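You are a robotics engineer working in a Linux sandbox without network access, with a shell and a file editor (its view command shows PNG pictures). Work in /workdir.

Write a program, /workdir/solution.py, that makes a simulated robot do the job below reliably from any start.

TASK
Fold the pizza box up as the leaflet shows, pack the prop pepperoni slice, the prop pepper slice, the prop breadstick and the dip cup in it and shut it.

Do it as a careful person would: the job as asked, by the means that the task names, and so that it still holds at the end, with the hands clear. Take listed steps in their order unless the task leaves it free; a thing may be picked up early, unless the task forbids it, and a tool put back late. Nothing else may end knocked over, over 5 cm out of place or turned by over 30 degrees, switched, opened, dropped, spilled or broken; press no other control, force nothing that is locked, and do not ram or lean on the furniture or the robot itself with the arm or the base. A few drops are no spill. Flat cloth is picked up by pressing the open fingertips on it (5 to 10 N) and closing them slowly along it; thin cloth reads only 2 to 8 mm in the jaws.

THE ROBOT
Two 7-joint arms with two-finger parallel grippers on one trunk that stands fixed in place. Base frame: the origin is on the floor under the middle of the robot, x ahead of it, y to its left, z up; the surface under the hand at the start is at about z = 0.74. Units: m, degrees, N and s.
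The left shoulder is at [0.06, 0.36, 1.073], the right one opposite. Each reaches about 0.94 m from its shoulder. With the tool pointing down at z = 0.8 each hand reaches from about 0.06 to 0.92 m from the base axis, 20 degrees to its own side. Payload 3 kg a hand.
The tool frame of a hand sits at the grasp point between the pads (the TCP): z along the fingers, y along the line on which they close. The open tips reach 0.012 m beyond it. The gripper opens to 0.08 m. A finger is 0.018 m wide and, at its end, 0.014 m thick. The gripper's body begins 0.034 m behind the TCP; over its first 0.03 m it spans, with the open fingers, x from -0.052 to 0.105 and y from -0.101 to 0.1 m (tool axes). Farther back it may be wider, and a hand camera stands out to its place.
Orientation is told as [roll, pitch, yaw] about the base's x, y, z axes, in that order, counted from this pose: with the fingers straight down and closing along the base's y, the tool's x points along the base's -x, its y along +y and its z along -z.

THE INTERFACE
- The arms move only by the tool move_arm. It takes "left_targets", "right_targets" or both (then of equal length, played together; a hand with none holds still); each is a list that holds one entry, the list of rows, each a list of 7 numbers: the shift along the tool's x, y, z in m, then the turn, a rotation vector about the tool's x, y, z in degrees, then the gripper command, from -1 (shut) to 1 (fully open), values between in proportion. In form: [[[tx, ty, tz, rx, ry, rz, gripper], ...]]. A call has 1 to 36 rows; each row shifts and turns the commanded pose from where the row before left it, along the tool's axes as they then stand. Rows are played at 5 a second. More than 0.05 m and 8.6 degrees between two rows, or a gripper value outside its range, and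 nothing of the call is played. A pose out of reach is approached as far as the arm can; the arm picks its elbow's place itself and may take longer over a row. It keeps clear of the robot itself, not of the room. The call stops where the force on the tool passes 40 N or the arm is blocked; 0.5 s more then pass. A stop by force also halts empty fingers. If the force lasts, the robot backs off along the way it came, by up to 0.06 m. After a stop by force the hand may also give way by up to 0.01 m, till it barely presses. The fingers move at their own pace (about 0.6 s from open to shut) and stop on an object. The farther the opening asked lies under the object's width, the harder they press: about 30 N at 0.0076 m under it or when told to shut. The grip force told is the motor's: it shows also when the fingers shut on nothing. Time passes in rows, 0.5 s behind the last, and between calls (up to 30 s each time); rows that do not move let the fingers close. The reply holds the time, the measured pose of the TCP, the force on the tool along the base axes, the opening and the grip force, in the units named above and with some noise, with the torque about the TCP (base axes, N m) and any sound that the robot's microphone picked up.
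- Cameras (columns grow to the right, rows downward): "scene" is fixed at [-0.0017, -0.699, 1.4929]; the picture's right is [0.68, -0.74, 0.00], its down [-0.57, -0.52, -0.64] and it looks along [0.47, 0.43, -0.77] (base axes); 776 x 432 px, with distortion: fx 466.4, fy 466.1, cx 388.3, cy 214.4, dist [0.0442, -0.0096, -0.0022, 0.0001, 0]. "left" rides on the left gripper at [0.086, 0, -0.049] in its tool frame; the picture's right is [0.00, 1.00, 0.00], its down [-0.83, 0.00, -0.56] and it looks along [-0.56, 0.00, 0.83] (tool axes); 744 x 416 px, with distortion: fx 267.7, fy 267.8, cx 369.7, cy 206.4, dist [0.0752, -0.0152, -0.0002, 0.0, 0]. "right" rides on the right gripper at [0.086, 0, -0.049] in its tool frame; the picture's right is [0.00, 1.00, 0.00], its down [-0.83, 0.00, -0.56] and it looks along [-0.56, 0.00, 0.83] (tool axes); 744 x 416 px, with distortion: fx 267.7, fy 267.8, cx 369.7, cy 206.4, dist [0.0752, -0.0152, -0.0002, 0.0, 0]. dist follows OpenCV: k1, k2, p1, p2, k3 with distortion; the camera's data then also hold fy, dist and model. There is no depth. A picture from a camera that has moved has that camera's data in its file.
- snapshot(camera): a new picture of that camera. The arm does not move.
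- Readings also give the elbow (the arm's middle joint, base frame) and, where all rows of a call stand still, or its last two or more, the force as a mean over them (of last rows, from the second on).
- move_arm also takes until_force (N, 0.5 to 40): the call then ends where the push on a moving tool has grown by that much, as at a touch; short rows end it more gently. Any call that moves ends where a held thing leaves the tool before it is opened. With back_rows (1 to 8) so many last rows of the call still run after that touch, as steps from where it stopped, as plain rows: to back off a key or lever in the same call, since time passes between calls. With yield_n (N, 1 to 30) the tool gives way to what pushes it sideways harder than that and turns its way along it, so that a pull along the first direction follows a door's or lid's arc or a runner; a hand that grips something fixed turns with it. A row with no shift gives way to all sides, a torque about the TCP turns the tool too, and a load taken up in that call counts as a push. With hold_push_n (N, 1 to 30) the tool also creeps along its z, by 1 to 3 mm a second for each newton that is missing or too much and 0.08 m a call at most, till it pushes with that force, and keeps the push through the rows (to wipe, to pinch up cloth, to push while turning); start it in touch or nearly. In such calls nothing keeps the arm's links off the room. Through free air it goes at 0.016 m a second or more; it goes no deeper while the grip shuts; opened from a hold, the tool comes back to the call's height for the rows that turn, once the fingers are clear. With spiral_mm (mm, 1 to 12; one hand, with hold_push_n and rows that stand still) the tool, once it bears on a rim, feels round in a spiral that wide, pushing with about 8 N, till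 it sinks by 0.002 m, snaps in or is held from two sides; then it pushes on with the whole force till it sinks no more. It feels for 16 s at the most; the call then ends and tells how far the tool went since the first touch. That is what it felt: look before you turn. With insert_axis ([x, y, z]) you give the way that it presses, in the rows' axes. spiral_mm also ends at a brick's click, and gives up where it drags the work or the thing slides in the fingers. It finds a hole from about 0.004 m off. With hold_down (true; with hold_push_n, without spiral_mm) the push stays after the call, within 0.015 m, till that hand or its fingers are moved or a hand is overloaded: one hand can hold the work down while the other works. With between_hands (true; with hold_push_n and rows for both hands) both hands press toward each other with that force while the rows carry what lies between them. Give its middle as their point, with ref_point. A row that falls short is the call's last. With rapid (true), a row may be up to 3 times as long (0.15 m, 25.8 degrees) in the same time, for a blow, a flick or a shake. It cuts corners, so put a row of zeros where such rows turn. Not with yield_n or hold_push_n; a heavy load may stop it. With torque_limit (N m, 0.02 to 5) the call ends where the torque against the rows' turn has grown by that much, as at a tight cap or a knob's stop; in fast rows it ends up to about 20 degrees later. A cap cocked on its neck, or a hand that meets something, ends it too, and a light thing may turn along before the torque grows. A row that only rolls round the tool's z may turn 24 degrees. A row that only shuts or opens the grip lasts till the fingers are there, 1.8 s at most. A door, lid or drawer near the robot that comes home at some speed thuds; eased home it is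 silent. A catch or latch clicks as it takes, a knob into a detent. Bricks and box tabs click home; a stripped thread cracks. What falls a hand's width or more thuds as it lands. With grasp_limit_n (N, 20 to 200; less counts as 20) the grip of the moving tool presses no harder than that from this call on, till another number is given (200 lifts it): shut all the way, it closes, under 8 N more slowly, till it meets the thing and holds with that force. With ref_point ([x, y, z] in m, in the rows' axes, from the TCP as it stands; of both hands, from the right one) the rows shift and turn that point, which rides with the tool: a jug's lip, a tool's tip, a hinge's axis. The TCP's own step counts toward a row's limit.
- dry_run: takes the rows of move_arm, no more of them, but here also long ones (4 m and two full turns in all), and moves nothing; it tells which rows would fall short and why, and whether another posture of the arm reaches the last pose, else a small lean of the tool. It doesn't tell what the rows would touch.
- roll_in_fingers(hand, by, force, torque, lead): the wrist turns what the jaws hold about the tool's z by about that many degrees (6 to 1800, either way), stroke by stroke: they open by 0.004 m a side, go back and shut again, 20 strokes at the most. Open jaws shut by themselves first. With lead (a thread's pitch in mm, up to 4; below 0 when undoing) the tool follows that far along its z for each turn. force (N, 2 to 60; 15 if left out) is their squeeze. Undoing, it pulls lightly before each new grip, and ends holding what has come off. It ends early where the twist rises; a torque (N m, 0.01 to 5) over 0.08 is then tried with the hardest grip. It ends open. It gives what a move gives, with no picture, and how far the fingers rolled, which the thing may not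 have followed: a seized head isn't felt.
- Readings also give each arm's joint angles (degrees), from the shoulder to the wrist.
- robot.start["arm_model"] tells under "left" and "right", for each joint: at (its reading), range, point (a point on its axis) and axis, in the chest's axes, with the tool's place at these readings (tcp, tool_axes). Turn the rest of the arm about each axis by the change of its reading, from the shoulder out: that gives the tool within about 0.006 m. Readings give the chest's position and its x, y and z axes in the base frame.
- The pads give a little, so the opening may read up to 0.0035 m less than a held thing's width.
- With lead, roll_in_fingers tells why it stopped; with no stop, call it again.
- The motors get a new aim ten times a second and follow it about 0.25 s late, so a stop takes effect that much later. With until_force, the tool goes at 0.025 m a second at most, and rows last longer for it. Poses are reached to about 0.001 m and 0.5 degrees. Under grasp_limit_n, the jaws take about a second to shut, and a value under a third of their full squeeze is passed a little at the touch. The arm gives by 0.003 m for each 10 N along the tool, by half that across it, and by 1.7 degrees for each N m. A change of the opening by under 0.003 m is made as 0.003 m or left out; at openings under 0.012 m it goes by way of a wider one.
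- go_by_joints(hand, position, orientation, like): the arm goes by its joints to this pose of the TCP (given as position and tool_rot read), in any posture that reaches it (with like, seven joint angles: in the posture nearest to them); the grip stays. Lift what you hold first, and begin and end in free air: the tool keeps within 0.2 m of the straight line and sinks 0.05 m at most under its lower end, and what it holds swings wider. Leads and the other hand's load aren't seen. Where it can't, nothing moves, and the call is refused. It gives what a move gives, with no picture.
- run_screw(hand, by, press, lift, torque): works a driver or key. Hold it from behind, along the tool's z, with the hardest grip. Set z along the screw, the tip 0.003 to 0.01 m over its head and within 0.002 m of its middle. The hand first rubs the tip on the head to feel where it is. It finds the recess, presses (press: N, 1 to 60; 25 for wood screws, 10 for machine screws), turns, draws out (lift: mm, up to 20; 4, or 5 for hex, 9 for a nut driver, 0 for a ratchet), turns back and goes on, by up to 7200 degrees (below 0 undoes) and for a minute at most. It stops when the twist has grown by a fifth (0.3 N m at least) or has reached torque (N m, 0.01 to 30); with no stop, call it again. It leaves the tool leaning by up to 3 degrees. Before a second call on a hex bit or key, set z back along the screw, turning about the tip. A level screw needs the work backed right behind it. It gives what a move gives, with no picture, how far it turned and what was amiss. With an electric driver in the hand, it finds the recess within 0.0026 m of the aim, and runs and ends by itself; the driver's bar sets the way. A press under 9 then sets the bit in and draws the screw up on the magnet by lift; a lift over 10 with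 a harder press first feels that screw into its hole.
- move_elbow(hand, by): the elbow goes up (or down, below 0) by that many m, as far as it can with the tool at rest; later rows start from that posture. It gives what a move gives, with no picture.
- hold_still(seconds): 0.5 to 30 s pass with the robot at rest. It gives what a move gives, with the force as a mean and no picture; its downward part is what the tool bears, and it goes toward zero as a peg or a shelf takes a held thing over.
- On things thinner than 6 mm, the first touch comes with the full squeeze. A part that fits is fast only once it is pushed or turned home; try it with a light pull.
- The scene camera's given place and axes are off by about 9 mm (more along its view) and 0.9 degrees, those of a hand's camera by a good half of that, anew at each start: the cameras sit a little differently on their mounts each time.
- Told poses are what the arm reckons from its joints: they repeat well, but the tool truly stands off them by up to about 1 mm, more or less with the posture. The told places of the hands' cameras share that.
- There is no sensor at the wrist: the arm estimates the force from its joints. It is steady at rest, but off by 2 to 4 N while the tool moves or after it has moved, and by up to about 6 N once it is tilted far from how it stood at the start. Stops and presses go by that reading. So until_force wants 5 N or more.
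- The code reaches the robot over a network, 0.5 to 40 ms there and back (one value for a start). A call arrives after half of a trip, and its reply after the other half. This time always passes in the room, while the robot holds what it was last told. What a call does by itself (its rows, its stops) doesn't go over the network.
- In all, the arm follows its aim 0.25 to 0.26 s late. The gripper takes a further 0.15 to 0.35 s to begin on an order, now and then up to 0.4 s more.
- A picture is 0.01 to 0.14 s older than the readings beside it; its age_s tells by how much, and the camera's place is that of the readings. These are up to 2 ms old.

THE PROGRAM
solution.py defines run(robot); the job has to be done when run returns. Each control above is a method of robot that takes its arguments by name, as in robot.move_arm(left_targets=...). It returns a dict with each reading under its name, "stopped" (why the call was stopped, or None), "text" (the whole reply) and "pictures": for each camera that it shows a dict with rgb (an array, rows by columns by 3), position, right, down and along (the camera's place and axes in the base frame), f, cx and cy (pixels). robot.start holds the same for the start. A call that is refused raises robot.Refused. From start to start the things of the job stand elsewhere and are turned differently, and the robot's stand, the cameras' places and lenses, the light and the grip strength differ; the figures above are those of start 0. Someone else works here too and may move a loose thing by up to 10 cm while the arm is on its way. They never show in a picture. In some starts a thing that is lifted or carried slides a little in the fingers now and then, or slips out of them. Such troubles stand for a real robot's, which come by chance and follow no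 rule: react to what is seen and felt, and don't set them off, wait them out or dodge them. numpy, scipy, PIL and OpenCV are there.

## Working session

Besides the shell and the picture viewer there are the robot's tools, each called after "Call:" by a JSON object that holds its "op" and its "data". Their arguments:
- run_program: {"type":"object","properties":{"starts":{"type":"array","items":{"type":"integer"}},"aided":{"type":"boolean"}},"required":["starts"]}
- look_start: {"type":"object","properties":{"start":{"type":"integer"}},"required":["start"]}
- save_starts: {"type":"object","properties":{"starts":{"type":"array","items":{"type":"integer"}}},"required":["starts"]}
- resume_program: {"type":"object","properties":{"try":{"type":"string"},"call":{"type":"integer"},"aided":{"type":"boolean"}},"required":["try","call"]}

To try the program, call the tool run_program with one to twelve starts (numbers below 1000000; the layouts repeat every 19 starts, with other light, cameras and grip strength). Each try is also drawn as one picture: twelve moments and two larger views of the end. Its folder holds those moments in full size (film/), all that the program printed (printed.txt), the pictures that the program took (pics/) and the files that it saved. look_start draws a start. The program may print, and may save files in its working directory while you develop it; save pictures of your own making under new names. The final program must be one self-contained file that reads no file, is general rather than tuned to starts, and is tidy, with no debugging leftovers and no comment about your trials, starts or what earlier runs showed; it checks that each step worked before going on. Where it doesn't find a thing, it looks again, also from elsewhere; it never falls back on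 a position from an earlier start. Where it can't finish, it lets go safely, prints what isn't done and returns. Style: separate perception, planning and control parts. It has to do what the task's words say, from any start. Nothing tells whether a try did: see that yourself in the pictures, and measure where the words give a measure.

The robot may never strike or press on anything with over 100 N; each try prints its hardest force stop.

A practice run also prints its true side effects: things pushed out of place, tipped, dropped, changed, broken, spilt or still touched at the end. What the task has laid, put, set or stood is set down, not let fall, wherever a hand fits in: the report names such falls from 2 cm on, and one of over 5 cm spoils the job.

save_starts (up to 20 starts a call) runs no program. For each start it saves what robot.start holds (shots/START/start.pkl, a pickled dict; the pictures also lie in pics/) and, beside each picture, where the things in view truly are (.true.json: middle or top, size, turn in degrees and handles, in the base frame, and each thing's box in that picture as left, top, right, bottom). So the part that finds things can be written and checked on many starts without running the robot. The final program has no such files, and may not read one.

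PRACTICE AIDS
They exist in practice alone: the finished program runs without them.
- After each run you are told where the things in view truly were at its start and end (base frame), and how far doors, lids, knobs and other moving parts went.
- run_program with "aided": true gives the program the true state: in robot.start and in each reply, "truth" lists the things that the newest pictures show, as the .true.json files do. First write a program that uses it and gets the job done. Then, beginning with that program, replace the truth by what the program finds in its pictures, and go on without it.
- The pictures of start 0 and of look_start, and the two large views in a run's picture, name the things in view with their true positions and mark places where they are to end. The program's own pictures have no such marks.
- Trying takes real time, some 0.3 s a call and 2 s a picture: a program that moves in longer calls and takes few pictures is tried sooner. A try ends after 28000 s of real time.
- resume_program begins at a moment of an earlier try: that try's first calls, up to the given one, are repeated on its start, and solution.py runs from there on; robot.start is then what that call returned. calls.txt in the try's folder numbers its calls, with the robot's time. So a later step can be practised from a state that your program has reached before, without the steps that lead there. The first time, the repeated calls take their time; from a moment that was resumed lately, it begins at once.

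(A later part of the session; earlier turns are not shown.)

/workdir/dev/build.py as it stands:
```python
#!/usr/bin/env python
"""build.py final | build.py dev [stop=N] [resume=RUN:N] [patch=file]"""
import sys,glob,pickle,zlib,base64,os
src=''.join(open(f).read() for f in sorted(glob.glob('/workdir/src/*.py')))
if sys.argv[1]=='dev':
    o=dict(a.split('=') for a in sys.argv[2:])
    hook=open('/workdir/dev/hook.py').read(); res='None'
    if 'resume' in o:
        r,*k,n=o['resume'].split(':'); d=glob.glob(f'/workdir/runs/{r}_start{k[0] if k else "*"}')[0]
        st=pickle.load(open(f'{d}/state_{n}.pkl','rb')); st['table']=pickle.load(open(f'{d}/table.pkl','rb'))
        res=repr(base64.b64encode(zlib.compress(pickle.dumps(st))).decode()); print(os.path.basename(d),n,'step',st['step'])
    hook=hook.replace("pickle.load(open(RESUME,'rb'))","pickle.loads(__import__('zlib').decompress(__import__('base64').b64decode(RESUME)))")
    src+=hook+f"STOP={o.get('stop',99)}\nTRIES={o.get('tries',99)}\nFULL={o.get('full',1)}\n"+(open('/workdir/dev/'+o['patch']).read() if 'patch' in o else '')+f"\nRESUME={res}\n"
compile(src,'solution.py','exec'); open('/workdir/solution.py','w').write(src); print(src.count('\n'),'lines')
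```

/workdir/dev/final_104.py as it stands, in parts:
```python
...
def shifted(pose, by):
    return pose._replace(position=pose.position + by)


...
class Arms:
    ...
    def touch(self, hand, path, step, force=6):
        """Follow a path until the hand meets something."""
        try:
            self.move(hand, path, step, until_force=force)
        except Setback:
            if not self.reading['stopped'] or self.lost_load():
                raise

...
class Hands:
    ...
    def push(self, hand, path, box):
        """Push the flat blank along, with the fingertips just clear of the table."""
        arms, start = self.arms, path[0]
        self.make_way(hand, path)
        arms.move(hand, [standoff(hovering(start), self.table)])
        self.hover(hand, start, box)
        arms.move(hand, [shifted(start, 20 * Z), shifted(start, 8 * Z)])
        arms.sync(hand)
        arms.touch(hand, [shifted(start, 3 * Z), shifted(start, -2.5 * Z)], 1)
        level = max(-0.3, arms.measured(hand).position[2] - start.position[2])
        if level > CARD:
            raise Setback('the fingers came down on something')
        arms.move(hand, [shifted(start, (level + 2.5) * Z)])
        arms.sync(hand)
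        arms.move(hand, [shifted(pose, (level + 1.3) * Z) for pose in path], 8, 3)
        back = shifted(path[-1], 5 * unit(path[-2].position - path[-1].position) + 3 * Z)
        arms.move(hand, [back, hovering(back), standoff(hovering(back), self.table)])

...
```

Call:
{"op": "resume_program", "data": {"try": "105_start155", "call": 100}}

```text
start 155: the program ran to its end; ended at 133 s after 0 calls; force stops 1, the hardest at 40 N; side effects: none; picture: runs/108_start155/film.png
truly, at the start (base frame, m): pizza box middle [0.643, -0.117, 0.741], turned 150.0 degrees; prop pepperoni slice middle [0.478, 0.217, 0.751], turned 111.0 degrees; pizza box inside top [0.643, -0.119, 0.743], turned 150.0 degrees; prop pepper slice middle [0.646, 0.308, 0.751], turned 128.0 degrees; prop breadstick middle [0.779, 0.35, 0.751], turned -109.0 degrees; dip cup middle [0.541, 0.36, 0.753], turned -30.0 degrees; pizza box right side middle [0.542, -0.058, 0.741], turned to 0.0 degrees (shut 90.0, open 0.0); pizza box right back ear middle [0.481, -0.164, 0.741], turned to 0.0 degrees (shut 90.0, open 0.0); pizza box back wall middle [0.582, -0.223, 0.741], turned to -0.0 degrees (shut 90.0, open 0.0); pizza box right front ear middle [0.604, 0.048, 0.741], turned to -0.0 degrees (shut 90.0, open 0.0); pizza box right lid wing middle [0.429, -0.273, 0.741], turned to 0.0 degrees (shut 90.0, open 0.0); pizza box front wall middle [0.705, -0.011, 0.741], turned to -0.0 degrees (shut 90.0, open 0.0); pizza box lid middle [0.523, -0.324, 0.741], turned to 0.0 degrees (shut 90.0, open 0.0); pizza box wall top middle [0.719, 0.013, 0.741], turned to -0.0 degrees (shut 90.0, open 0.0); pizza box left side middle [0.745, -0.176, 0.741], turned to 0.0 degrees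 (shut 90.0, open 0.0); pizza box left back ear middle [0.683, -0.281, 0.741], turned to 0.0 degrees (shut 90.0, open 0.0)
truly, at the end (base frame, m): pizza box middle [0.499, -0.114, 0.742], turned 179.0 degrees; prop pepperoni slice middle [0.47, 0.281, 0.751], turned 171.0 degrees; pizza box inside top [0.499, -0.116, 0.743], turned 179.0 degrees; prop pepper slice middle [0.646, 0.308, 0.751], turned 128.0 degrees; prop breadstick middle [0.779, 0.35, 0.751], turned -109.0 degrees; dip cup middle [0.541, 0.36, 0.753], turned -30.0 degrees; pizza box right lid wing middle [0.387, -0.354, 0.742], turned to -0.1 degrees (shut 90.0, open 0.0); pizza box right front ear middle [0.384, 0.011, 0.742], turned to 0.0 degrees (shut 90.0, open 0.0); pizza box lid middle [0.494, -0.353, 0.742], turned to -0.0 degrees (shut 90.0, open 0.0); pizza box wall top middle [0.502, 0.037, 0.742], turned to -0.0 degrees (shut 90.0, open 0.0); pizza box front wall middle [0.501, 0.008, 0.742], turned to 0.0 degrees (shut 90.0, open 0.0); pizza box inner wall middle [0.503, 0.066, 0.742], turned to -0.0 degrees (shut 90.0, open 0.0); pizza box lid flap middle [0.491, -0.466, 0.742], turned to 0.0 degrees (shut 90.0, open 0.0); pizza box right back ear middle [0.379, -0.233, 0.742], turned to 0.0 degrees (shut 90.0, open 0.0); pizza box right side middle [0.382, -0.111, 0.742], turned to 0.0 degrees (shut 90.0, open 0.0); pizza box back wall middle [0.496, -0.236, 0.742], turned to 0.0 degrees (shut 90.0, open 0.0)
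truly, parts that move: pizza box right side turns from 90 (shut) to 0 (open) degrees: 0 at the start, 0 to 0 on the way, 0 at the end; pizza box right back ear turns from 90 (shut) to 0 (open) degrees: 0 at the start, 0 to 0 on the way, 0 at the end; pizza box back wall turns from 90 (shut) to 0 (open) degrees: -0 at the start, -0 to -0 on the way, 0 at the end; pizza box right front ear turns from 90 (shut) to 0 (open) degrees: -0 at the start, -0 to -0 on the way, 0 at the end; pizza box right lid wing turns from 90 (shut) to 0 (open) degrees: 0 at the start, -0.1 to 0 on the way, -0.1 at the end; pizza box front wall turns from 90 (shut) to 0 (open) degrees: -0 at the start, -0 to -0 on the way, 0 at the end; pizza box lid turns from 90 (shut) to 0 (open) degrees: 0 at the start, 0 to 0 on the way, -0 at the end; pizza box wall top turns from 90 (shut) to 0 (open) degrees: -0 at the start, -0 to -0 on the way, -0 at the end
['left_force: [2.1, -0.6, 1.4]', 'left_mean force: [2.14, -0.64, 1.39]', 'left_finger_force: 0.0', 'right_force: [0.5, -1.0, -1.6]', 'right_mean force: [0.55, -0.81, -1.52]', 'right_finger_force: 0.0', 'stops so far: 1, the hardest at 40 N']
```

```bash
cd /workdir && paste <(sed -n 1,110p runs/105_start155/calls.txt) <(sed -n 1,110p runs/106_start155/calls.txt) | awk '{print $1,$2,$4,"|",$6,$8}' > /tmp/a.txt; python - <<'E'
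tr={int(l.split()[0]):l for l in open('/workdir/runs/106_start155/trace.txt') if l[0].isdigit()}
for l in open('/tmp/a.txt'):
    n=int(l.split()[0])
    if n in tr: print(l.strip().replace('move_arm','m'),' '.join(tr[n].split(' J')[0].split()[1:])[:150])
E
```

```text
1 1.3 m | 1.2 m go:1320 t=1 l [549.5 417.6 270.6] F[0. 0. 0.] w80.0 r [ 518.5 -109.7 269.5] F[0. 0. 0.1] w80.0
2 3.0 m | 3.0 m go:1320 t=3 l [549.5 417.7 270.6] F[ 0.1 -0.3 0.5] w80.0 r [ 518.4 -330.2 269.3] F[-0.2 -0.4 0. ] w80.0
3 5.1 m | 5.1 m go:1321 t=5 l [380.1 200.3 330. ] F[1.5 0.5 1.1] w0.0 r [ 380.3 -330.1 329.6] F[ 0.5 -0.2 -0.1] w0.0
6 5.9 m | 5.9 m go:1320 t=6 l [380. 200.2 330. ] F[1.5 0.4 1.2] w0.0 r [ 380.2 -330.2 329.6] F[ 0.2 0.1 -0.1] w0.0
7 7.0 m | 7.0 m go:1320 t=7 l [380.1 259.9 329.9] F[-0.1 -2.2 0.2] w0.0 r [ 379.5 -400.2 329.7] F[ 0.3 -0.9 -2.4] w0.0
8 9.7 m | 9.7 m go:1321 t=10 l [539.9 259.9 330. ] F[2.2 0.1 1.2] w80.0 r [ 539.8 -399.9 329.7] F[ 0.8 -0.2 -1.1] w80.0
9 11.3 go_by_joints | 11.3 go_by_joints swing:1267 t=11 l [540.6 260.1 329.9] F[1.8 0.1 1.8] w80.0 r [ 539.8 -399.2 329.9] F[ 0.5 -1.2 -1.5] w80.0
12 12.1 m | 12.0 m go:1320 t=12 l [540.5 260. 330. ] F[1.9 0. 1.8] w80.0 r [ 539.7 -399.4 330.1] F[ 0.6 -1. -1.6] w80.0
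13 13.0 m | 13.0 m go:1320 t=13 l [540.5 260. 330. ] F[1.8 0.1 1.8] w80.0 r [ 539.7 -399.4 330.1] F[ 0.6 -1.1 -1.6] w80.0
14 15.9 m | 15.9 m go:1321 t=16 l [520.1 200.4 330.3] F[1.1 0.6 0.4] w80.0 r [ 519.7 -331. 329.9] F[ 0.1 -1.4 -2.4] w80.0
17 19.2 m | 18.9 m go:1320 t=19 l [520. 199.9 330.1] F[1.2 0.9 0.4] w80.0 r [ 519.8 -331. 329.9] F[ 0. -1.2 -2.4] w80.0
18 20.1 m | 19.9 m go:1320 t=20 l [520.1 200. 330.1] F[1.5 0.8 0.2] w80.0 r [ 512.5 -343.1 329.9] F[ 0.6 -0.9 -1.5] w80.0
19 26.0 m | 25.8 m go:1321 t=26 l [645.2 43.4 240. ] F[0.8 0.2 0.6] w80.0 r [ 444.9 -304.4 238.9] F[ 0.2 -1.2 -0.8] w80.0
20 27.4 go_by_joints | 27.2 go_by_joints swing:1267 t=27 l [645.2 43.3 240. ] F[ 2. -0.7 0.8] w80.0 r [ 446.1 -303.1 240.4] F[ 0. -1.2 -2.1] w80.0
23 30.6 m | 30.3 m go_above:1625 t=30 l [477.6 216.7 142.4] F[ 1.4 -0.4 2.3] w80.0 r [ 446.1 -303.2 240.3] F[ 0.3 -1.2 -2.1] w80.0
25 32.5 m | 32.2 m pick_up:1630 t=32 l [480.4 218.2 50.2] F[ 1.3 -0.4 2.8] w80.0 r [ 446.1 -303.1 240.4] F[ 0.4 -1.5 -1.6] w80.0
27 34.2 m | 33.9 m pick_up:1634 t=34 l [479.6 217.7 19.6] F[ 2.2 -0.1 1.9] w80.0 r [ 446.1 -303.2 240.4] F[ 0.2 -1.9 -1.7] w80.0
28 36.8 m | 36.4 m pick_up:1636 t=36 l [479.5 217.7 19.6] F[2.2 0. 1.8] w54.5 r [ 446.1 -303.2 240.3] F[ 0.3 -1.6 -1.5] w80.0
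29 37.7 m | 37.4 m carry:1649 t=37 l [479.7 217.5 53. ] F[ 1.3 0.2 -1.8] w54.5 r [ 446.3 -303.2 240.2] F[ 0.1 -1.6 -1.8] w80.0
30 40.4 m | 40.3 m carry:1649 t=40 l [469.3 283.2 53. ] F[ 0.5 -2.3 0.7] w54.5 r [ 446.1 -303.2 240.4] F[ 0. -1.4 -1.5] w80.0
31 42.9 m | 42.4 m carry:1647 t=42 l [470.4 284. 19.9] F[ 0.8 -0.6 3.8] w54.5 r [ 446.1 -303.2 240.3] F[-0.5 -0.8 -1.8] w80.0
32 44.6 m | 44.1 m set_down:1664 t=44 l [470.4 284. 19.9] F[ 0.7 -0.7 3.4] w67.5 r [ 446.1 -303.2 240.4] F[-0.5 -0.8 -1.8] w80.0
33 46.3 m | 45.8 m set_down:1665 t=46 l [470.5 284.7 142.6] F[0.8 2.4 0.4] w67.5 r [ 446.2 -303.3 240.3] F[ 0.1 -1.2 -1.5] w80.0
34 47.0 m | 46.5 m go:1320 t=46 l [470.6 284.7 142.5] F[0.6 2.5 0.5] w67.5 r [ 446.1 -303.2 240.3] F[ 0.1 -0.9 -1.4] w80.0
35 48.0 m | 47.5 m go:1320 t=48 l [470.6 284.7 142.4] F[0.6 2.5 0.5] w67.5 r [ 446.1 -303.2 240.3] F[ 0.2 -0.9 -1.3] w80.0
36 51.5 m | 51.0 m go:1321 t=51 l [646.3 43.3 240.2] F[1.6 0.4 2.1] w79.5 r [ 446. -303. 239.3] F[-0.3 0. -0.6] w80.0
39 56.1 m | 54.8 m make_way:1343 t=55 l [401.2 541.1 299.8] F[1.5 0.6 2. ] w79.5 r [ 446. -302.7 239.3] F[ 0.6 0.1 -0.6] w80.0
40 58.2 m | 56.9 m push:1392 t=57 l [400.8 540.6 300.2] F[0.2 0.4 1.8] w79.5 r [ 734.3 -187. 141. ] F[-0.6 -0.7 -1.5] w12.7
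41 59.6 m | 58.2 m hover:1350 t=58 l [401.2 540.6 300.2] F[0.5 0.5 2.7] w79.5 r [ 793.4 -188. 139.9] F[ 1.2 -0.9 -0.5] w12.7
43 60.9 m | 59.5 m push:1394 t=60 l [401.2 540.6 300.2] F[0.4 0.5 2.3] w79.5 r [ 793.2 -187.8 17.7] F[ 0.8 0.5 -1.1] w12.7
44 64.1 m | 62.3 m push:1396 t=62 l [401.2 540.6 300.2] F[0.3 0.1 2.3] w79.5 r [ 795.2 -185.8 12.5] F[-0.2 -0.6 -0.9] w12.7
45 64.8 m | 63.0 m push:1400 t=63 l [401.3 540.6 300.1] F[ 0.3 -0.1 2.3] w79.5 r [ 794.2 -186.9 15.2] F[ 1.1 -0.7 -1.3] w12.7
46 70.9 m | 69.2 m push:1402 t=69 l [401.2 540.6 300.1] F[1.1 0.2 2.1] w79.5 r [645.1 -66.7 13.5] F[ 0.3 -1.7 -1.4] w12.7
47 72.4 m | 70.7 m push:1404 t=71 l [401.2 540.5 300.2] F[0.5 0.1 2.6] w79.5 r [649.2 -69.4 140.9] F[ 0.7 0. -2.5] w12.7
48 73.9 m | 71.4 m go:1320 t=71 l [401.2 540.5 300.2] F[0.5 0. 2.6] w79.5 r [649.3 -69.5 140.7] F[ 0.8 0. -2.8] w12.7
49 75.8 m | 73.3 m go:1320 t=73 l [401.3 540.8 299.9] F[0.7 0.3 2. ] w79.5 r [ 630.7 -341.4 141.7] F[-0.7 0.4 -1.9] w12.7
50 78.7 m | 76.4 m go:1321 t=76 l [422.9 73.4 238.8] F[1.4 1.1 1.9] w79.5 r [ 395.9 -325.6 239.4] F[ 1.1 -1.2 -1.9] w79.8
53 82.1 m | 79.8 m push:1392 t=80 l [514.4 146.2 141. ] F[-1.2 -1.4 1.5] w12.5 r [ 395.8 -325.3 239.5] F[ 1.2 -1.5 -0.4] w79.8
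54 83.3 m | 80.9 m hover:1350 t=81 l [514.3 146.3 141. ] F[-0.6 -0.7 0.9] w12.5 r [ 396. -325.3 239.4] F[ 0.9 -1.2 -0.3] w79.8
56 84.6 m | 82.2 m push:1394 t=82 l [515.5 146.5 18.2] F[ 0. -1.4 2.9] w12.5 r [ 395.9 -325.4 239.5] F[ 1. -1.1 -0.4] w79.8
57 87.7 m | 84.8 m push:1396 t=85 l [515. 146.1 12.2] F[-0.4 -0.5 7.3] w12.7 r [ 395.8 -325.3 239.5] F[ 1. -1.5 0. ] w79.8
58 88.4 m | 85.5 m push:1400 t=86 l [514.6 146.1 15.3] F[ 1.2 -0.8 1.1] w12.5 r [ 396. -325.3 239.4] F[ 1.2 -1.3 -0.3] w79.8
59 90.3 m | 87.4 m push:1402 t=87 l [510.7 101.6 13.4] F[1.7 0.1 2.6] w12.5 r [ 395.9 -325.3 239.5] F[ 1.1 -1.2 -1. ] w79.8
60 91.8 m | 88.9 m push:1404 t=89 l [511.4 106.3 141.8] F[-0.3 0.5 -0.9] w12.5 r [ 395.9 -325.2 239.4] F[ 0.8 -1.1 -1.5] w79.8
61 92.5 m | 89.7 m go:1320 t=90 l [511.5 106.3 141.8] F[-0.3 0.5 -0.9] w12.5 r [ 395.9 -325.4 239.4] F[ 0.8 -0.9 -1.3] w79.8
62 93.4 m | 90.6 m go:1320 t=91 l [511.5 106.3 141.9] F[ 0.1 0.3 -0.7] w12.5 r [ 392.5 -359.3 240.1] F[-0.6 0.4 -2. ] w79.8
63 96.6 m | 93.7 m go:1321 t=94 l [423.7 39.7 240.8] F[2.3 1.3 1.1] w79.5 r [ 383. -358.2 239.4] F[ 1.3 -1.4 -2.7] w79.8
66 98.4 m | 95.6 m push:1392 t=96 l [423.7 39.8 240.8] F[2.6 0.9 1.1] w79.5 r [ 314.6 -380. 140.8] F[ 0.7 -0.9 -3. ] w12.7
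67 100.3 m | 97.5 m hover:1350 t=98 l [423.7 39.9 240.7] F[2.5 1.4 0.8] w79.5 r [ 314.6 -380.9 141.2] F[ 0.5 -0.3 -3.1] w12.7
69 101.7 m | 98.9 m push:1394 t=99 l [423.8 40. 240.8] F[2.8 0.2 0.8] w79.5 r [ 314.2 -380.4 20.4] F[-0.1 -1. -2. ] w12.7
70 103.9 m | 101.5 m push:1396 t=102 l [423.7 39.8 240.7] F[3. 0.2 0.8] w79.5 r [ 315.5 -380.9 14.9] F[-1. -1.2 -1.7] w12.7
71 104.6 m | 102.2 m push:1400 t=102 l [423.8 39.9 240.7] F[2.9 0.2 0.8] w79.5 r [ 314.1 -380.4 17.5] F[-0.7 -1.4 -1.9] w12.7
72 106.5 m | 104.6 m push:1402 t=105 l [423.7 39.9 240.7] F[ 1.9 -0.1 0.6] w79.5 r [ 365.8 -397.8 16. ] F[0. 0.6 0.4] w12.7
73 108.0 m | 106.1 m push:1404 t=106 l [423.6 39.7 240.6] F[0. 0. 0.5] w79.5 r [ 361.1 -395.7 140.8] F[-0.2 0.8 -1.6] w12.7
74 108.8 m | 106.8 m go:1320 t=107 l [423.8 39.9 240.7] F[-0.1 -0.1 0.5] w79.5 r [ 361.2 -395.7 140.8] F[-0.2 0.9 -1.5] w12.7
75 110.1 m | 108.1 m go:1320 t=108 l [423.7 39.8 240.7] F[-0.1 1.2 0. ] w79.5 r [ 381.1 -395.4 140.1] F[-0.2 -1.5 -0.6] w12.7
76 111.4 m | 109.5 m go:1321 t=110 l [411.7 27.3 240.1] F[2. 1.4 0.1] w79.5 r [ 419.6 -371.5 239.1] F[-0.2 0.2 -1.3] w80.0
79 112.6 m | 110.6 m go:1320 t=111 l [411.8 27.3 240.1] F[2. 1.4 0.1] w79.5 r [ 419.5 -371.6 239. ] F[-0.2 0.2 -1.3] w80.0
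80 113.5 m | 111.5 m go:1320 t=112 l [411.8 27.3 240.1] F[1.9 1.3 0.1] w79.5 r [ 419.5 -371.6 239. ] F[-0.2 0.2 -1.2] w80.0
81 114.8 m | 113.0 m go:1321 t=113 l [449.4 -40.9 141.3] F[3.5 0.6 1.8] w79.5 r [ 451.5 -339.6 140.7] F[ 0.3 -0.5 -0.4] w80.0
84 115.6 m | 113.8 m go:1320 t=114 l [449.4 -40.8 141.3] F[3.4 0.7 1.8] w79.5 r [ 451.5 -339.6 140.8] F[ 0.4 -0.6 -0.2] w80.0
85 116.5 m | 114.7 m go:1320 t=115 l [449.4 -40.8 141.3] F[3.4 0.7 1.8] w79.5 r [ 451.5 -339.6 140.7] F[ 0.3 -0.5 -0.3] w80.0
86 119.6 m | 117.8 m go:1321 t=118 l [498.9 -40.1 181.4] F[-0.1 0.5 0.9] w79.5 r [ 501.4 -339.1 180.4] F[ 1.1 -0.8 -1.6] w80.0
89 120.4 m | 118.6 m go:1320 t=119 l [498.9 -40.2 181.5] F[-0.1 0.6 1. ] w79.5 r [ 501.3 -339.2 180.3] F[ 1. -0.6 -1.5] w80.0
90 121.3 m | 119.5 m go:1320 t=120 l [498.9 -40.2 181.4] F[-0.1 0.5 0.9] w79.5 r [ 501.3 -339.2 180.3] F[ 0.9 -0.8 -1.6] w80.0
91 124.0 m | 122.2 m go:1321 t=122 l [539.8 -40.5 151.2] F[ 0.3 -1. 1.4] w79.5 r [ 541.5 -338.7 150.1] F[ 0.8 -0.5 -2.1] w80.0
94 125.3 snapshot | 123.0 m go:1320 t=123 l [539.7 -40.6 151.3] F[ 0.3 -1. 1.4] w79.5 r [ 541.4 -338.7 150.2] F[ 0.9 -0.6 -2.3] w80.0
95 126.0 m | 124.1 m go:1320 t=124 l [538.6 30. 151.6] F[ 0.6 -0.2 0.4] w79.5 r [ 542. -369.1 150. ] F[ 1.5 0.2 -1.7] w80.0
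96 127.1 m | 129.2 m go:1321 t=129 l [418.9 29.1 239.6] F[0.6 1.2 2.4] w79.5 r [ 421.8 -369.9 238.3] F[ 0.3 -0.9 -1.1] w80.0
99 132.3 snapshot | 130.6 m go:1320 t=131 l [418.9 29.1 239.6] F[0.6 1.3 2.4] w79.5 r [ 421.9 -369.9 238.3] F[ 0.2 -0.6 -1.1] w80.0
100 133.5 m | 131.6 m go:1320 t=132 l [418.9 29.1 239.6] F[0.6 1.2 2.5] w79.5 r [ 421.9 -369.9 238.3] F[ 0.3 -0.7 -0.9] w80.0
101 134.4 m | 132.5 m go:1321 t=132 l [418.5 29.4 239.5] F[1.4 0.9 2.6] w79.5 r [ 421.9 -369.9 238.4] F[ 0.2 -0.7 -1. ] w80.0
104 135.3 snapshot | 138.3 m line_up:1336 t=138 l [551.2 30.4 160.1] F[-0.3 0. 2. ] w69.5 r [ 390.3 -370. 160.4] F[-2.1 -0.1 -1.5] w80.0
105 141.1 m | 141.2 m hover:1350 t=141 l [551.2 30.4 160.1] F[-0.6 -1.5 1.3] w69.5 r [ 389.3 -135.5 140.2] F[-0.5 -0.5 -1.4] w80.0
107 143.2 snapshot | 143.1 m fold:1472 t=143 l [551.2 30.3 160.1] F[-0.3 -1. 0.4] w69.5 r [ 387.8 -134.9 31.5] F[ 0.1 -0.4 0.9] w80.0
108 144.4 m | 144.7 m hover:1350 t=145 l [551.8 -89.7 140. ] F[1.7 0.1 1.5] w69.5 r [ 388. -135. 31.6] F[ 0.4 0.1 -0.2] w80.0
110 146.0 snapshot | 145.9 m pin:1429 t=146 l [551.4 -89.4 24.7] F[0.9 1.3 2.1] w69.5 r [ 388. -135. 31.5] F[ 0. -0.3 -0.4] w80.0
```

```bash
cd /workdir && cat > solution.py <<'E'
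def run(robot):
    print(robot.start['text'])
E
```

```text
(no output)
```

Call:
{"op": "resume_program", "data": {"try": "105_start155", "call": 57}}

```text
start 155: the program ran to its end; ended at 88 s after 0 calls; force stops 0; side effects: none; picture: runs/109_start155/film.png
truly, at the start (base frame, m): pizza box middle [0.643, -0.117, 0.741], turned 150.0 degrees; prop pepperoni slice middle [0.478, 0.217, 0.751], turned 111.0 degrees; pizza box inside top [0.643, -0.119, 0.743], turned 150.0 degrees; prop pepper slice middle [0.646, 0.308, 0.751], turned 128.0 degrees; prop breadstick middle [0.779, 0.35, 0.751], turned -109.0 degrees; dip cup middle [0.541, 0.36, 0.753], turned -30.0 degrees; pizza box right side middle [0.542, -0.058, 0.741], turned to 0.0 degrees (shut 90.0, open 0.0); pizza box right back ear middle [0.481, -0.164, 0.741], turned to 0.0 degrees (shut 90.0, open 0.0); pizza box back wall middle [0.582, -0.223, 0.741], turned to -0.0 degrees (shut 90.0, open 0.0); pizza box right front ear middle [0.604, 0.048, 0.741], turned to -0.0 degrees (shut 90.0, open 0.0); pizza box right lid wing middle [0.429, -0.273, 0.741], turned to 0.0 degrees (shut 90.0, open 0.0); pizza box front wall middle [0.705, -0.011, 0.741], turned to -0.0 degrees (shut 90.0, open 0.0); pizza box lid middle [0.523, -0.324, 0.741], turned to 0.0 degrees (shut 90.0, open 0.0); pizza box wall top middle [0.719, 0.013, 0.741], turned to -0.0 degrees (shut 90.0, open 0.0); pizza box left side middle [0.745, -0.176, 0.741], turned to 0.0 degrees (shut 90.0, open 0.0); pizza box left back ear middle [0.683, -0.281, 0.741], turned to 0.0 degrees (shut 90.0, open 0.0)
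truly, at the end (base frame, m): pizza box middle [0.491, -0.078, 0.742], turned 174.0 degrees; prop pepperoni slice middle [0.47, 0.281, 0.751], turned 171.0 degrees; pizza box inside top [0.491, -0.079, 0.743], turned 174.0 degrees; prop pepper slice middle [0.646, 0.308, 0.751], turned 128.0 degrees; prop breadstick middle [0.779, 0.35, 0.751], turned -109.0 degrees; dip cup middle [0.541, 0.36, 0.753], turned -30.0 degrees; pizza box inner wall middle [0.509, 0.101, 0.742], turned to 0.0 degrees (shut 90.0, open 0.0); pizza box wall top middle [0.506, 0.073, 0.742], turned to 0.0 degrees (shut 90.0, open 0.0); pizza box front wall middle [0.503, 0.044, 0.742], turned to -0.0 degrees (shut 90.0, open 0.0); pizza box left front ear middle [0.62, 0.032, 0.742], turned to 0.0 degrees (shut 90.0, open 0.0); pizza box right front ear middle [0.387, 0.056, 0.742], turned to 0.0 degrees (shut 90.0, open 0.0); pizza box right lid wing middle [0.36, -0.308, 0.741], turned to 0.0 degrees (shut 90.0, open 0.0); pizza box lid middle [0.467, -0.316, 0.742], turned to 0.0 degrees (shut 90.0, open 0.0); pizza box left side middle [0.607, -0.09, 0.742], turned to -0.0 degrees (shut 90.0, open 0.0); pizza box right side middle [0.374, -0.066, 0.742], turned to 0.0 degrees (shut 90.0, open 0.0); pizza box lid flap middle [0.455, -0.428, 0.742], turned to 0.0 degrees (shut 90.0, open 0.0)
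truly, parts that move: pizza box right side turns from 90 (shut) to 0 (open) degrees: 0 at the start, 0 to 0 on the way, 0 at the end; pizza box right back ear turns from 90 (shut) to 0 (open) degrees: 0 at the start, 0 to 0 on the way, 0 at the end; pizza box back wall turns from 90 (shut) to 0 (open) degrees: -0 at the start, -0 to -0 on the way, -0 at the end; pizza box right front ear turns from 90 (shut) to 0 (open) degrees: -0 at the start, -0 to -0 on the way, 0 at the end; pizza box right lid wing turns from 90 (shut) to 0 (open) degrees: 0 at the start, 0 to 0 on the way, 0 at the end; pizza box front wall turns from 90 (shut) to 0 (open) degrees: -0 at the start, -0 to -0 on the way, -0 at the end; pizza box lid turns from 90 (shut) to 0 (open) degrees: 0 at the start, 0 to 0 on the way, 0 at the end; pizza box wall top turns from 90 (shut) to 0 (open) degrees: -0 at the start, -0 to -0 on the way, 0 at the end
clock: 87.7
left_position: [0.5152, 0.1432, 0.7522]
left_tool_rot: [0.0, 0.0, -96.0]
left_force: [1.1, 1.0, 2.9]
left_torque: [-0.12, 0.17, -0.04]
left_gripper_width: 0.0125
left_finger_force: 0.1
left_joint angles: [31.5, 30.3, -4.7, 133.6, 8.5, 16.5, -76.8]
left_elbow: [0.26, 0.2451, 1.304]
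right_position: [0.3946, -0.3275, 0.9764]
right_tool_rot: [0.2, -0.3, -3.9]
right_force: [0.0, -1.4, -1.6]
right_torque: [0.08, 0.13, -0.08]
right_gripper_width: 0.0798
right_finger_force: 0.1
right_joint angles: [0.3, -30.4, 5.8, 163.8, 4.3, 46.3, 6.3]
right_elbow: [-0.029, -0.352, 1.3871]
left joints allow a turn about the tool's z of: [180.0, -230.0]
chest position: [0.0002, 0.0001, 1.0728]
chest axes: [[1.0, 0.0, 0.0], [0.0, 1.0, 0.0], [0.0, 0.0, 1.0]]
stopped in row 12 (left hand): the force on the tool changed by as much as was asked; the commanded pose now lies on the row's line, as far along as the tool got
```

Call:
{"op": "resume_program", "data": {"try": "105_start155", "call": 70}}

```text
start 155: the program ran to its end; ended at 104 s after 0 calls; force stops 1, the hardest at 40 N; side effects: none; picture: runs/110_start155/film.png
truly, at the start (base frame, m): pizza box middle [0.643, -0.117, 0.741], turned 150.0 degrees; prop pepperoni slice middle [0.478, 0.217, 0.751], turned 111.0 degrees; pizza box inside top [0.643, -0.119, 0.743], turned 150.0 degrees; prop pepper slice middle [0.646, 0.308, 0.751], turned 128.0 degrees; prop breadstick middle [0.779, 0.35, 0.751], turned -109.0 degrees; dip cup middle [0.541, 0.36, 0.753], turned -30.0 degrees; pizza box right side middle [0.542, -0.058, 0.741], turned to 0.0 degrees (shut 90.0, open 0.0); pizza box right back ear middle [0.481, -0.164, 0.741], turned to 0.0 degrees (shut 90.0, open 0.0); pizza box back wall middle [0.582, -0.223, 0.741], turned to -0.0 degrees (shut 90.0, open 0.0); pizza box right front ear middle [0.604, 0.048, 0.741], turned to -0.0 degrees (shut 90.0, open 0.0); pizza box right lid wing middle [0.429, -0.273, 0.741], turned to 0.0 degrees (shut 90.0, open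 0.0); pizza box front wall middle [0.705, -0.011, 0.741], turned to -0.0 degrees (shut 90.0, open 0.0); pizza box lid middle [0.523, -0.324, 0.741], turned to 0.0 degrees (shut 90.0, open 0.0); pizza box wall top middle [0.719, 0.013, 0.741], turned to -0.0 degrees (shut 90.0, open 0.0); pizza box left side middle [0.745, -0.176, 0.741], turned to 0.0 degrees (shut 90.0, open 0.0); pizza box left back ear middle [0.683, -0.281, 0.741], turned to 0.0 degrees (shut 90.0, open 0.0)
truly, at the end (base frame, m): pizza box middle [0.488, -0.112, 0.742], turned 174.0 degrees; prop pepperoni slice middle [0.47, 0.281, 0.751], turned 171.0 degrees; pizza box inside top [0.488, -0.114, 0.743], turned 174.0 degrees; prop pepper slice middle [0.646, 0.308, 0.751], turned 128.0 degrees; prop breadstick middle [0.779, 0.35, 0.751], turned -109.0 degrees; pizza box right lid wing middle [0.358, -0.343, 0.742], turned to 0.0 degrees (shut 90.0, open 0.0); pizza box right back ear middle [0.36, -0.222, 0.742], turned to 0.0 degrees (shut 90.0, open 0.0); pizza box lid middle [0.465, -0.35, 0.741], turned to 0.0 degrees (shut 90.0, open 0.0); pizza box back wall middle [0.476, -0.234, 0.742], turned to -0.0 degrees (shut 90.0, open 0.0); pizza box lid flap middle [0.453, -0.462, 0.741], turned to 0.0 degrees (shut 90.0, open 0.0); pizza box right side middle [0.372, -0.101, 0.742], turned to 0.0 degrees (shut 90.0, open 0.0); pizza box right front ear middle [0.384, 0.021, 0.742], turned to 0.0 degrees (shut 90.0, open 0.0); pizza box wall top middle [0.503, 0.038, 0.742], turned to -0.0 degrees (shut 90.0, open 0.0); pizza box left lid wing middle [0.571, -0.364, 0.742], turned to 0.0 degrees (shut 90.0, open 0.0); pizza box front wall middle [0.5, 0.009, 0.742], turned to 0.0 degrees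 (shut 90.0, open 0.0); pizza box inner wall middle [0.506, 0.066, 0.742], turned to -0.0 degrees (shut 90.0, open 0.0)
truly, parts that move: pizza box right side turns from 90 (shut) to 0 (open) degrees: 0 at the start, 0 to 0 on the way, 0 at the end; pizza box right back ear turns from 90 (shut) to 0 (open) degrees: 0 at the start, 0 to 0 on the way, 0 at the end; pizza box back wall turns from 90 (shut) to 0 (open) degrees: -0 at the start, -0 to -0 on the way, -0 at the end; pizza box right front ear turns from 90 (shut) to 0 (open) degrees: -0 at the start, -0 to -0 on the way, 0 at the end; pizza box right lid wing turns from 90 (shut) to 0 (open) degrees: 0 at the start, 0 to 0 on the way, 0 at the end; pizza box front wall turns from 90 (shut) to 0 (open) degrees: -0 at the start, -0 to -0 on the way, 0 at the end; pizza box lid turns from 90 (shut) to 0 (open) degrees: 0 at the start, 0 to 0 on the way, 0 at the end; pizza box wall top turns from 90 (shut) to 0 (open) degrees: -0 at the start, -0 to -0 on the way, -0 at the end
clock: 103.9
left_position: [0.4229, 0.0373, 0.9806]
left_tool_rot: [0.1, -0.3, -5.9]
left_force: [0.3, -0.6, 1.0]
left_torque: [0.01, 0.03, -0.06]
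left_gripper_width: 0.08
left_finger_force: 0.1
left_joint angles: [46.1, -3.6, -4.4, 137.4, -0.7, 46.0, 36.3]
left_elbow: [0.108, 0.3191, 1.394]
right_position: [0.3224, -0.3232, 0.7552]
right_tool_rot: [0.1, 24.1, -5.6]
right_force: [-0.4, 0.3, -1.8]
right_torque: [0.23, 0.14, 0.01]
right_gripper_width: 0.013
right_finger_force: 0.1
right_joint angles: [1.4, 14.8, 4.7, 161.5, 8.0, 27.6, 4.1]
right_elbow: [0.22, -0.349, 1.3581]
right joints allow a turn about the tool's z of: [150.0, -260.0]
chest position: [0.0002, 0.0001, 1.0728]
chest axes: [[1.0, 0.0, 0.0], [0.0, 1.0, 0.0], [0.0, 0.0, 1.0]]
stops so far: 1, the hardest at 40 N
stopped in row 9 (right hand): the force on the tool passed its limit at 40 N (the readings are from after the stop); the commanded pose is now the measured one
```

```bash
cd /workdir && sed -n 78,125p runs/105_start154/calls.txt | awk '{printf "%s:%.1f%s ", $1, $2-p, substr($4,1,1); p=$2}'; echo; grep -E "push:139[46]" runs/106_start154/trace.txt | cut -c1-150
```

```text
78:109.3m 79:1.9m 80:0.0s 81:0.1s 82:4.0m 83:2.2m 84:1.1m 85:0.0s 86:1.4m 87:2.9m 88:0.8m 89:2.9m 90:1.5m 91:1.5m 92:1.8m 93:2.9m 94:1.3g 95:0.0s 96:0.1s 97:3.4m 98:1.1m 99:0.0s 100:1.4m 101:2.5m 102:0.7m 103:1.8m 104:1.5m 105:0.7m 106:0.9m 107:3.2m 108:0.0s 109:0.0s 110:1.2m 111:0.9m 112:1.3m 113:0.0s 114:0.1s 115:0.7m 116:1.0m 117:3.1m 118:1.3g 119:0.0s 120:0.0s 121:0.8m 122:0.9m 123:2.9m 124:0.1s 125:0.0s 
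70 push:1394 t=96 l [401.2 541.8 299.6] F[-0.3 -1.8 -0.5] w79.6 r [ 776.1 -181.9   20.6] F[0.8 0.3 0.3] w13.3 J[ -5 -28 -22 150 -13 57 -18] [ 8 59 8 7
71 push:1396 t=99 l [401.1 541.8 299.7] F[-0.3 -1.7 -0.6] w79.6 r [ 776.1 -181.1   11.7] F[-1.2  0.4  4.5] w13.3 J[ -5 -28 -22 150 -13 57 -18] [ 8 60 
83 push:1394 t=117 l [507.2 133.8  19.3] F[ 0.9 -1.8  1. ] w12.6 r [ 416.6 -350.8  237.8] F[0.2 1.6 0.9] w79.6 J[ 16 29 9 134 -14 17 -55] [ -7 -26 9 1
84 push:1396 t=120 l [509.2 132.   12.3] F[ 1.1 -2.3  2. ] w12.6 r [ 416.6 -350.7  237.8] F[0.7 1.7 0.5] w79.6 J[ 17 30 8 134 -15 16 -54] [ -7 -26 9 1
```

Call:
{"op": "resume_program", "data": {"try": "105_start154", "call": 101}}

```text
start 154: the program ran to its end; ended at 144 s after 0 calls; force stops 1, the hardest at 40 N; side effects: none; picture: runs/111_start154/film.png
truly, at the start (base frame, m): pizza box middle [0.619, -0.096, 0.741], turned 175.0 degrees; prop pepperoni slice middle [0.863, 0.255, 0.751], turned -178.0 degrees; pizza box inside top [0.619, -0.098, 0.743], turned 175.0 degrees; prop pepper slice middle [0.635, 0.196, 0.751], turned -89.0 degrees; prop breadstick middle [0.702, 0.346, 0.751], turned 120.0 degrees; dip cup middle [0.475, 0.231, 0.753], turned 51.0 degrees; pizza box back wall middle [0.609, -0.218, 0.741], turned to -0.0 degrees (shut 90.0, open 0.0); pizza box left back ear middle [0.726, -0.227, 0.741], turned to 0.0 degrees (shut 90.0, open 0.0); pizza box left side middle [0.736, -0.105, 0.741], turned to 0.0 degrees (shut 90.0, open 0.0); pizza box right back ear middle [0.493, -0.208, 0.741], turned to 0.0 degrees (shut 90.0, open 0.0); pizza box right side middle [0.502, -0.086, 0.741], turned to 0.0 degrees (shut 90.0, open 0.0); pizza box lid middle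 [0.6, -0.334, 0.741], turned to 0.0 degrees (shut 90.0, open 0.0); pizza box left lid wing middle [0.706, -0.346, 0.741], turned to 0.0 degrees (shut 90.0, open 0.0); pizza box front wall middle [0.629, 0.026, 0.741], turned to -0.0 degrees (shut 90.0, open 0.0); pizza box right lid wing middle [0.493, -0.329, 0.741], turned to 0.0 degrees (shut 90.0, open 0.0); pizza box left front ear middle [0.745, 0.017, 0.741], turned to -0.0 degrees (shut 90.0, open 0.0)
truly, at the end (base frame, m): pizza box middle [0.503, -0.088, 0.742], turned 178.0 degrees; prop pepperoni slice middle [0.863, 0.255, 0.751], turned -178.0 degrees; pizza box inside top [0.503, -0.089, 0.743], turned 178.0 degrees; prop pepper slice middle [0.674, 0.197, 0.751], turned -180.0 degrees; prop breadstick middle [0.702, 0.346, 0.751], turned 120.0 degrees; dip cup middle [0.486, 0.275, 0.753], turned 55.0 degrees; pizza box inner wall middle [0.51, 0.092, 0.742], turned to -0.0 degrees (shut 90.0, open 0.0); pizza box wall top middle [0.509, 0.063, 0.742], turned to 0.0 degrees (shut 90.0, open 0.0); pizza box front wall middle [0.508, 0.035, 0.742], turned to 0.0 degrees (shut 90.0, open 0.0); pizza box left front ear middle [0.625, 0.031, 0.742], turned to 0.1 degrees (shut 90.0, open 0.0); pizza box right front ear middle [0.391, 0.039, 0.742], turned to 0.0 degrees (shut 90.0, open 0.0); pizza box right lid wing middle [0.388, -0.327, 0.741], turned to 0.0 degrees (shut 90.0, open 0.0); pizza box left side middle [0.62, -0.092, 0.742], turned to -0.0 degrees (shut 90.0, open 0.0); pizza box right side middle [0.386, -0.084, 0.742], turned to 0.0 degrees (shut 90.0, open 0.0); pizza box lid middle [0.495, -0.327, 0.742], turned to 0.0 degrees (shut 90.0, open 0.0); pizza box lid flap middle [0.491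, -0.439, 0.742], turned to 0.0 degrees (shut 90.0, open 0.0)
truly, parts that move: pizza box back wall turns from 90 (shut) to 0 (open) degrees: -0 at the start, -0 to -0 on the way, -0 at the end; pizza box left back ear turns from 90 (shut) to 0 (open) degrees: 0 at the start, 0 to 0.3 on the way, 0.3 at the end; pizza box left side turns from 90 (shut) to 0 (open) degrees: 0 at the start, 0 to 0 on the way, -0 at the end; pizza box right back ear turns from 90 (shut) to 0 (open) degrees: 0 at the start, 0 to 0 on the way, 0 at the end; pizza box right side turns from 90 (shut) to 0 (open) degrees: 0 at the start, 0 to 0 on the way, 0 at the end; pizza box lid turns from 90 (shut) to 0 (open) degrees: 0 at the start, 0 to 0 on the way, 0 at the end; pizza box left lid wing turns from 90 (shut) to 0 (open) degrees: 0 at the start, 0 to 0 on the way, 0 at the end; pizza box front wall turns from 90 (shut) to 0 (open) degrees: -0 at the start, -0 to -0 on the way, 0 at the end
clock: 144.1
left_position: [0.5118, 0.1349, 0.752]
left_tool_rot: [-0.1, 0.1, -91.9]
left_force: [1.2, -2.8, 1.8]
left_torque: [0.31, 0.1, 0.1]
left_gripper_width: 0.0133
left_finger_force: 0.0
left_joint angles: [22.6, 30.2, 3.1, 133.4, -5.6, 16.5, -61.3]
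left_elbow: [0.2708, 0.2679, 1.3049]
right_position: [0.4159, -0.3471, 0.9801]
right_tool_rot: [-0.3, 0.0, -1.2]
right_force: [1.5, 0.6, -1.0]
right_torque: [-0.05, 0.26, 0.11]
right_gripper_width: 0.0799
right_finger_force: 0.1
right_joint angles: [-12.5, -27.3, 15.7, 160.0, 9.4, 46.8, -3.8]
right_elbow: [-0.0079, -0.3222, 1.3901]
left joints allow a turn about the tool's z of: [190.0, -230.0]
chest position: [-0.0, -0.0, 1.0732]
chest axes: [[1.0, 0.0, 0.0], [0.0, 1.0, 0.0], [0.0, 0.0, 1.0]]
stops so far: 1, the hardest at 40 N
stopped in row 10 (left hand): the force on the tool passed its limit at 40 N (the readings are from after the stop); the commanded pose is now the measured one
```

```bash
cd /workdir && python - <<'E'
import sys; sys.path.insert(0,'/workdir/dev'); from ed import *
sub(D,"arms.touch(hand, [shifted(start, 3 * Z), shifted(start, -2.5 * Z)], 1)","arms.touch(hand, [shifted(start, 3 * Z), shifted(start, -2.5 * Z)], 0.5)")
E
python dev/build.py final && python dev/lint.py; diff solution.py dev/final_104.py; cp solution.py dev/final_112.py
```

```text
2047 lines
unused def run
undefined set()
1396c1396
<         arms.touch(hand, [shifted(start, 3 * Z), shifted(start, -2.5 * Z)], 0.5)
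---
>         arms.touch(hand, [shifted(start, 3 * Z), shifted(start, -2.5 * Z)], 1)
```

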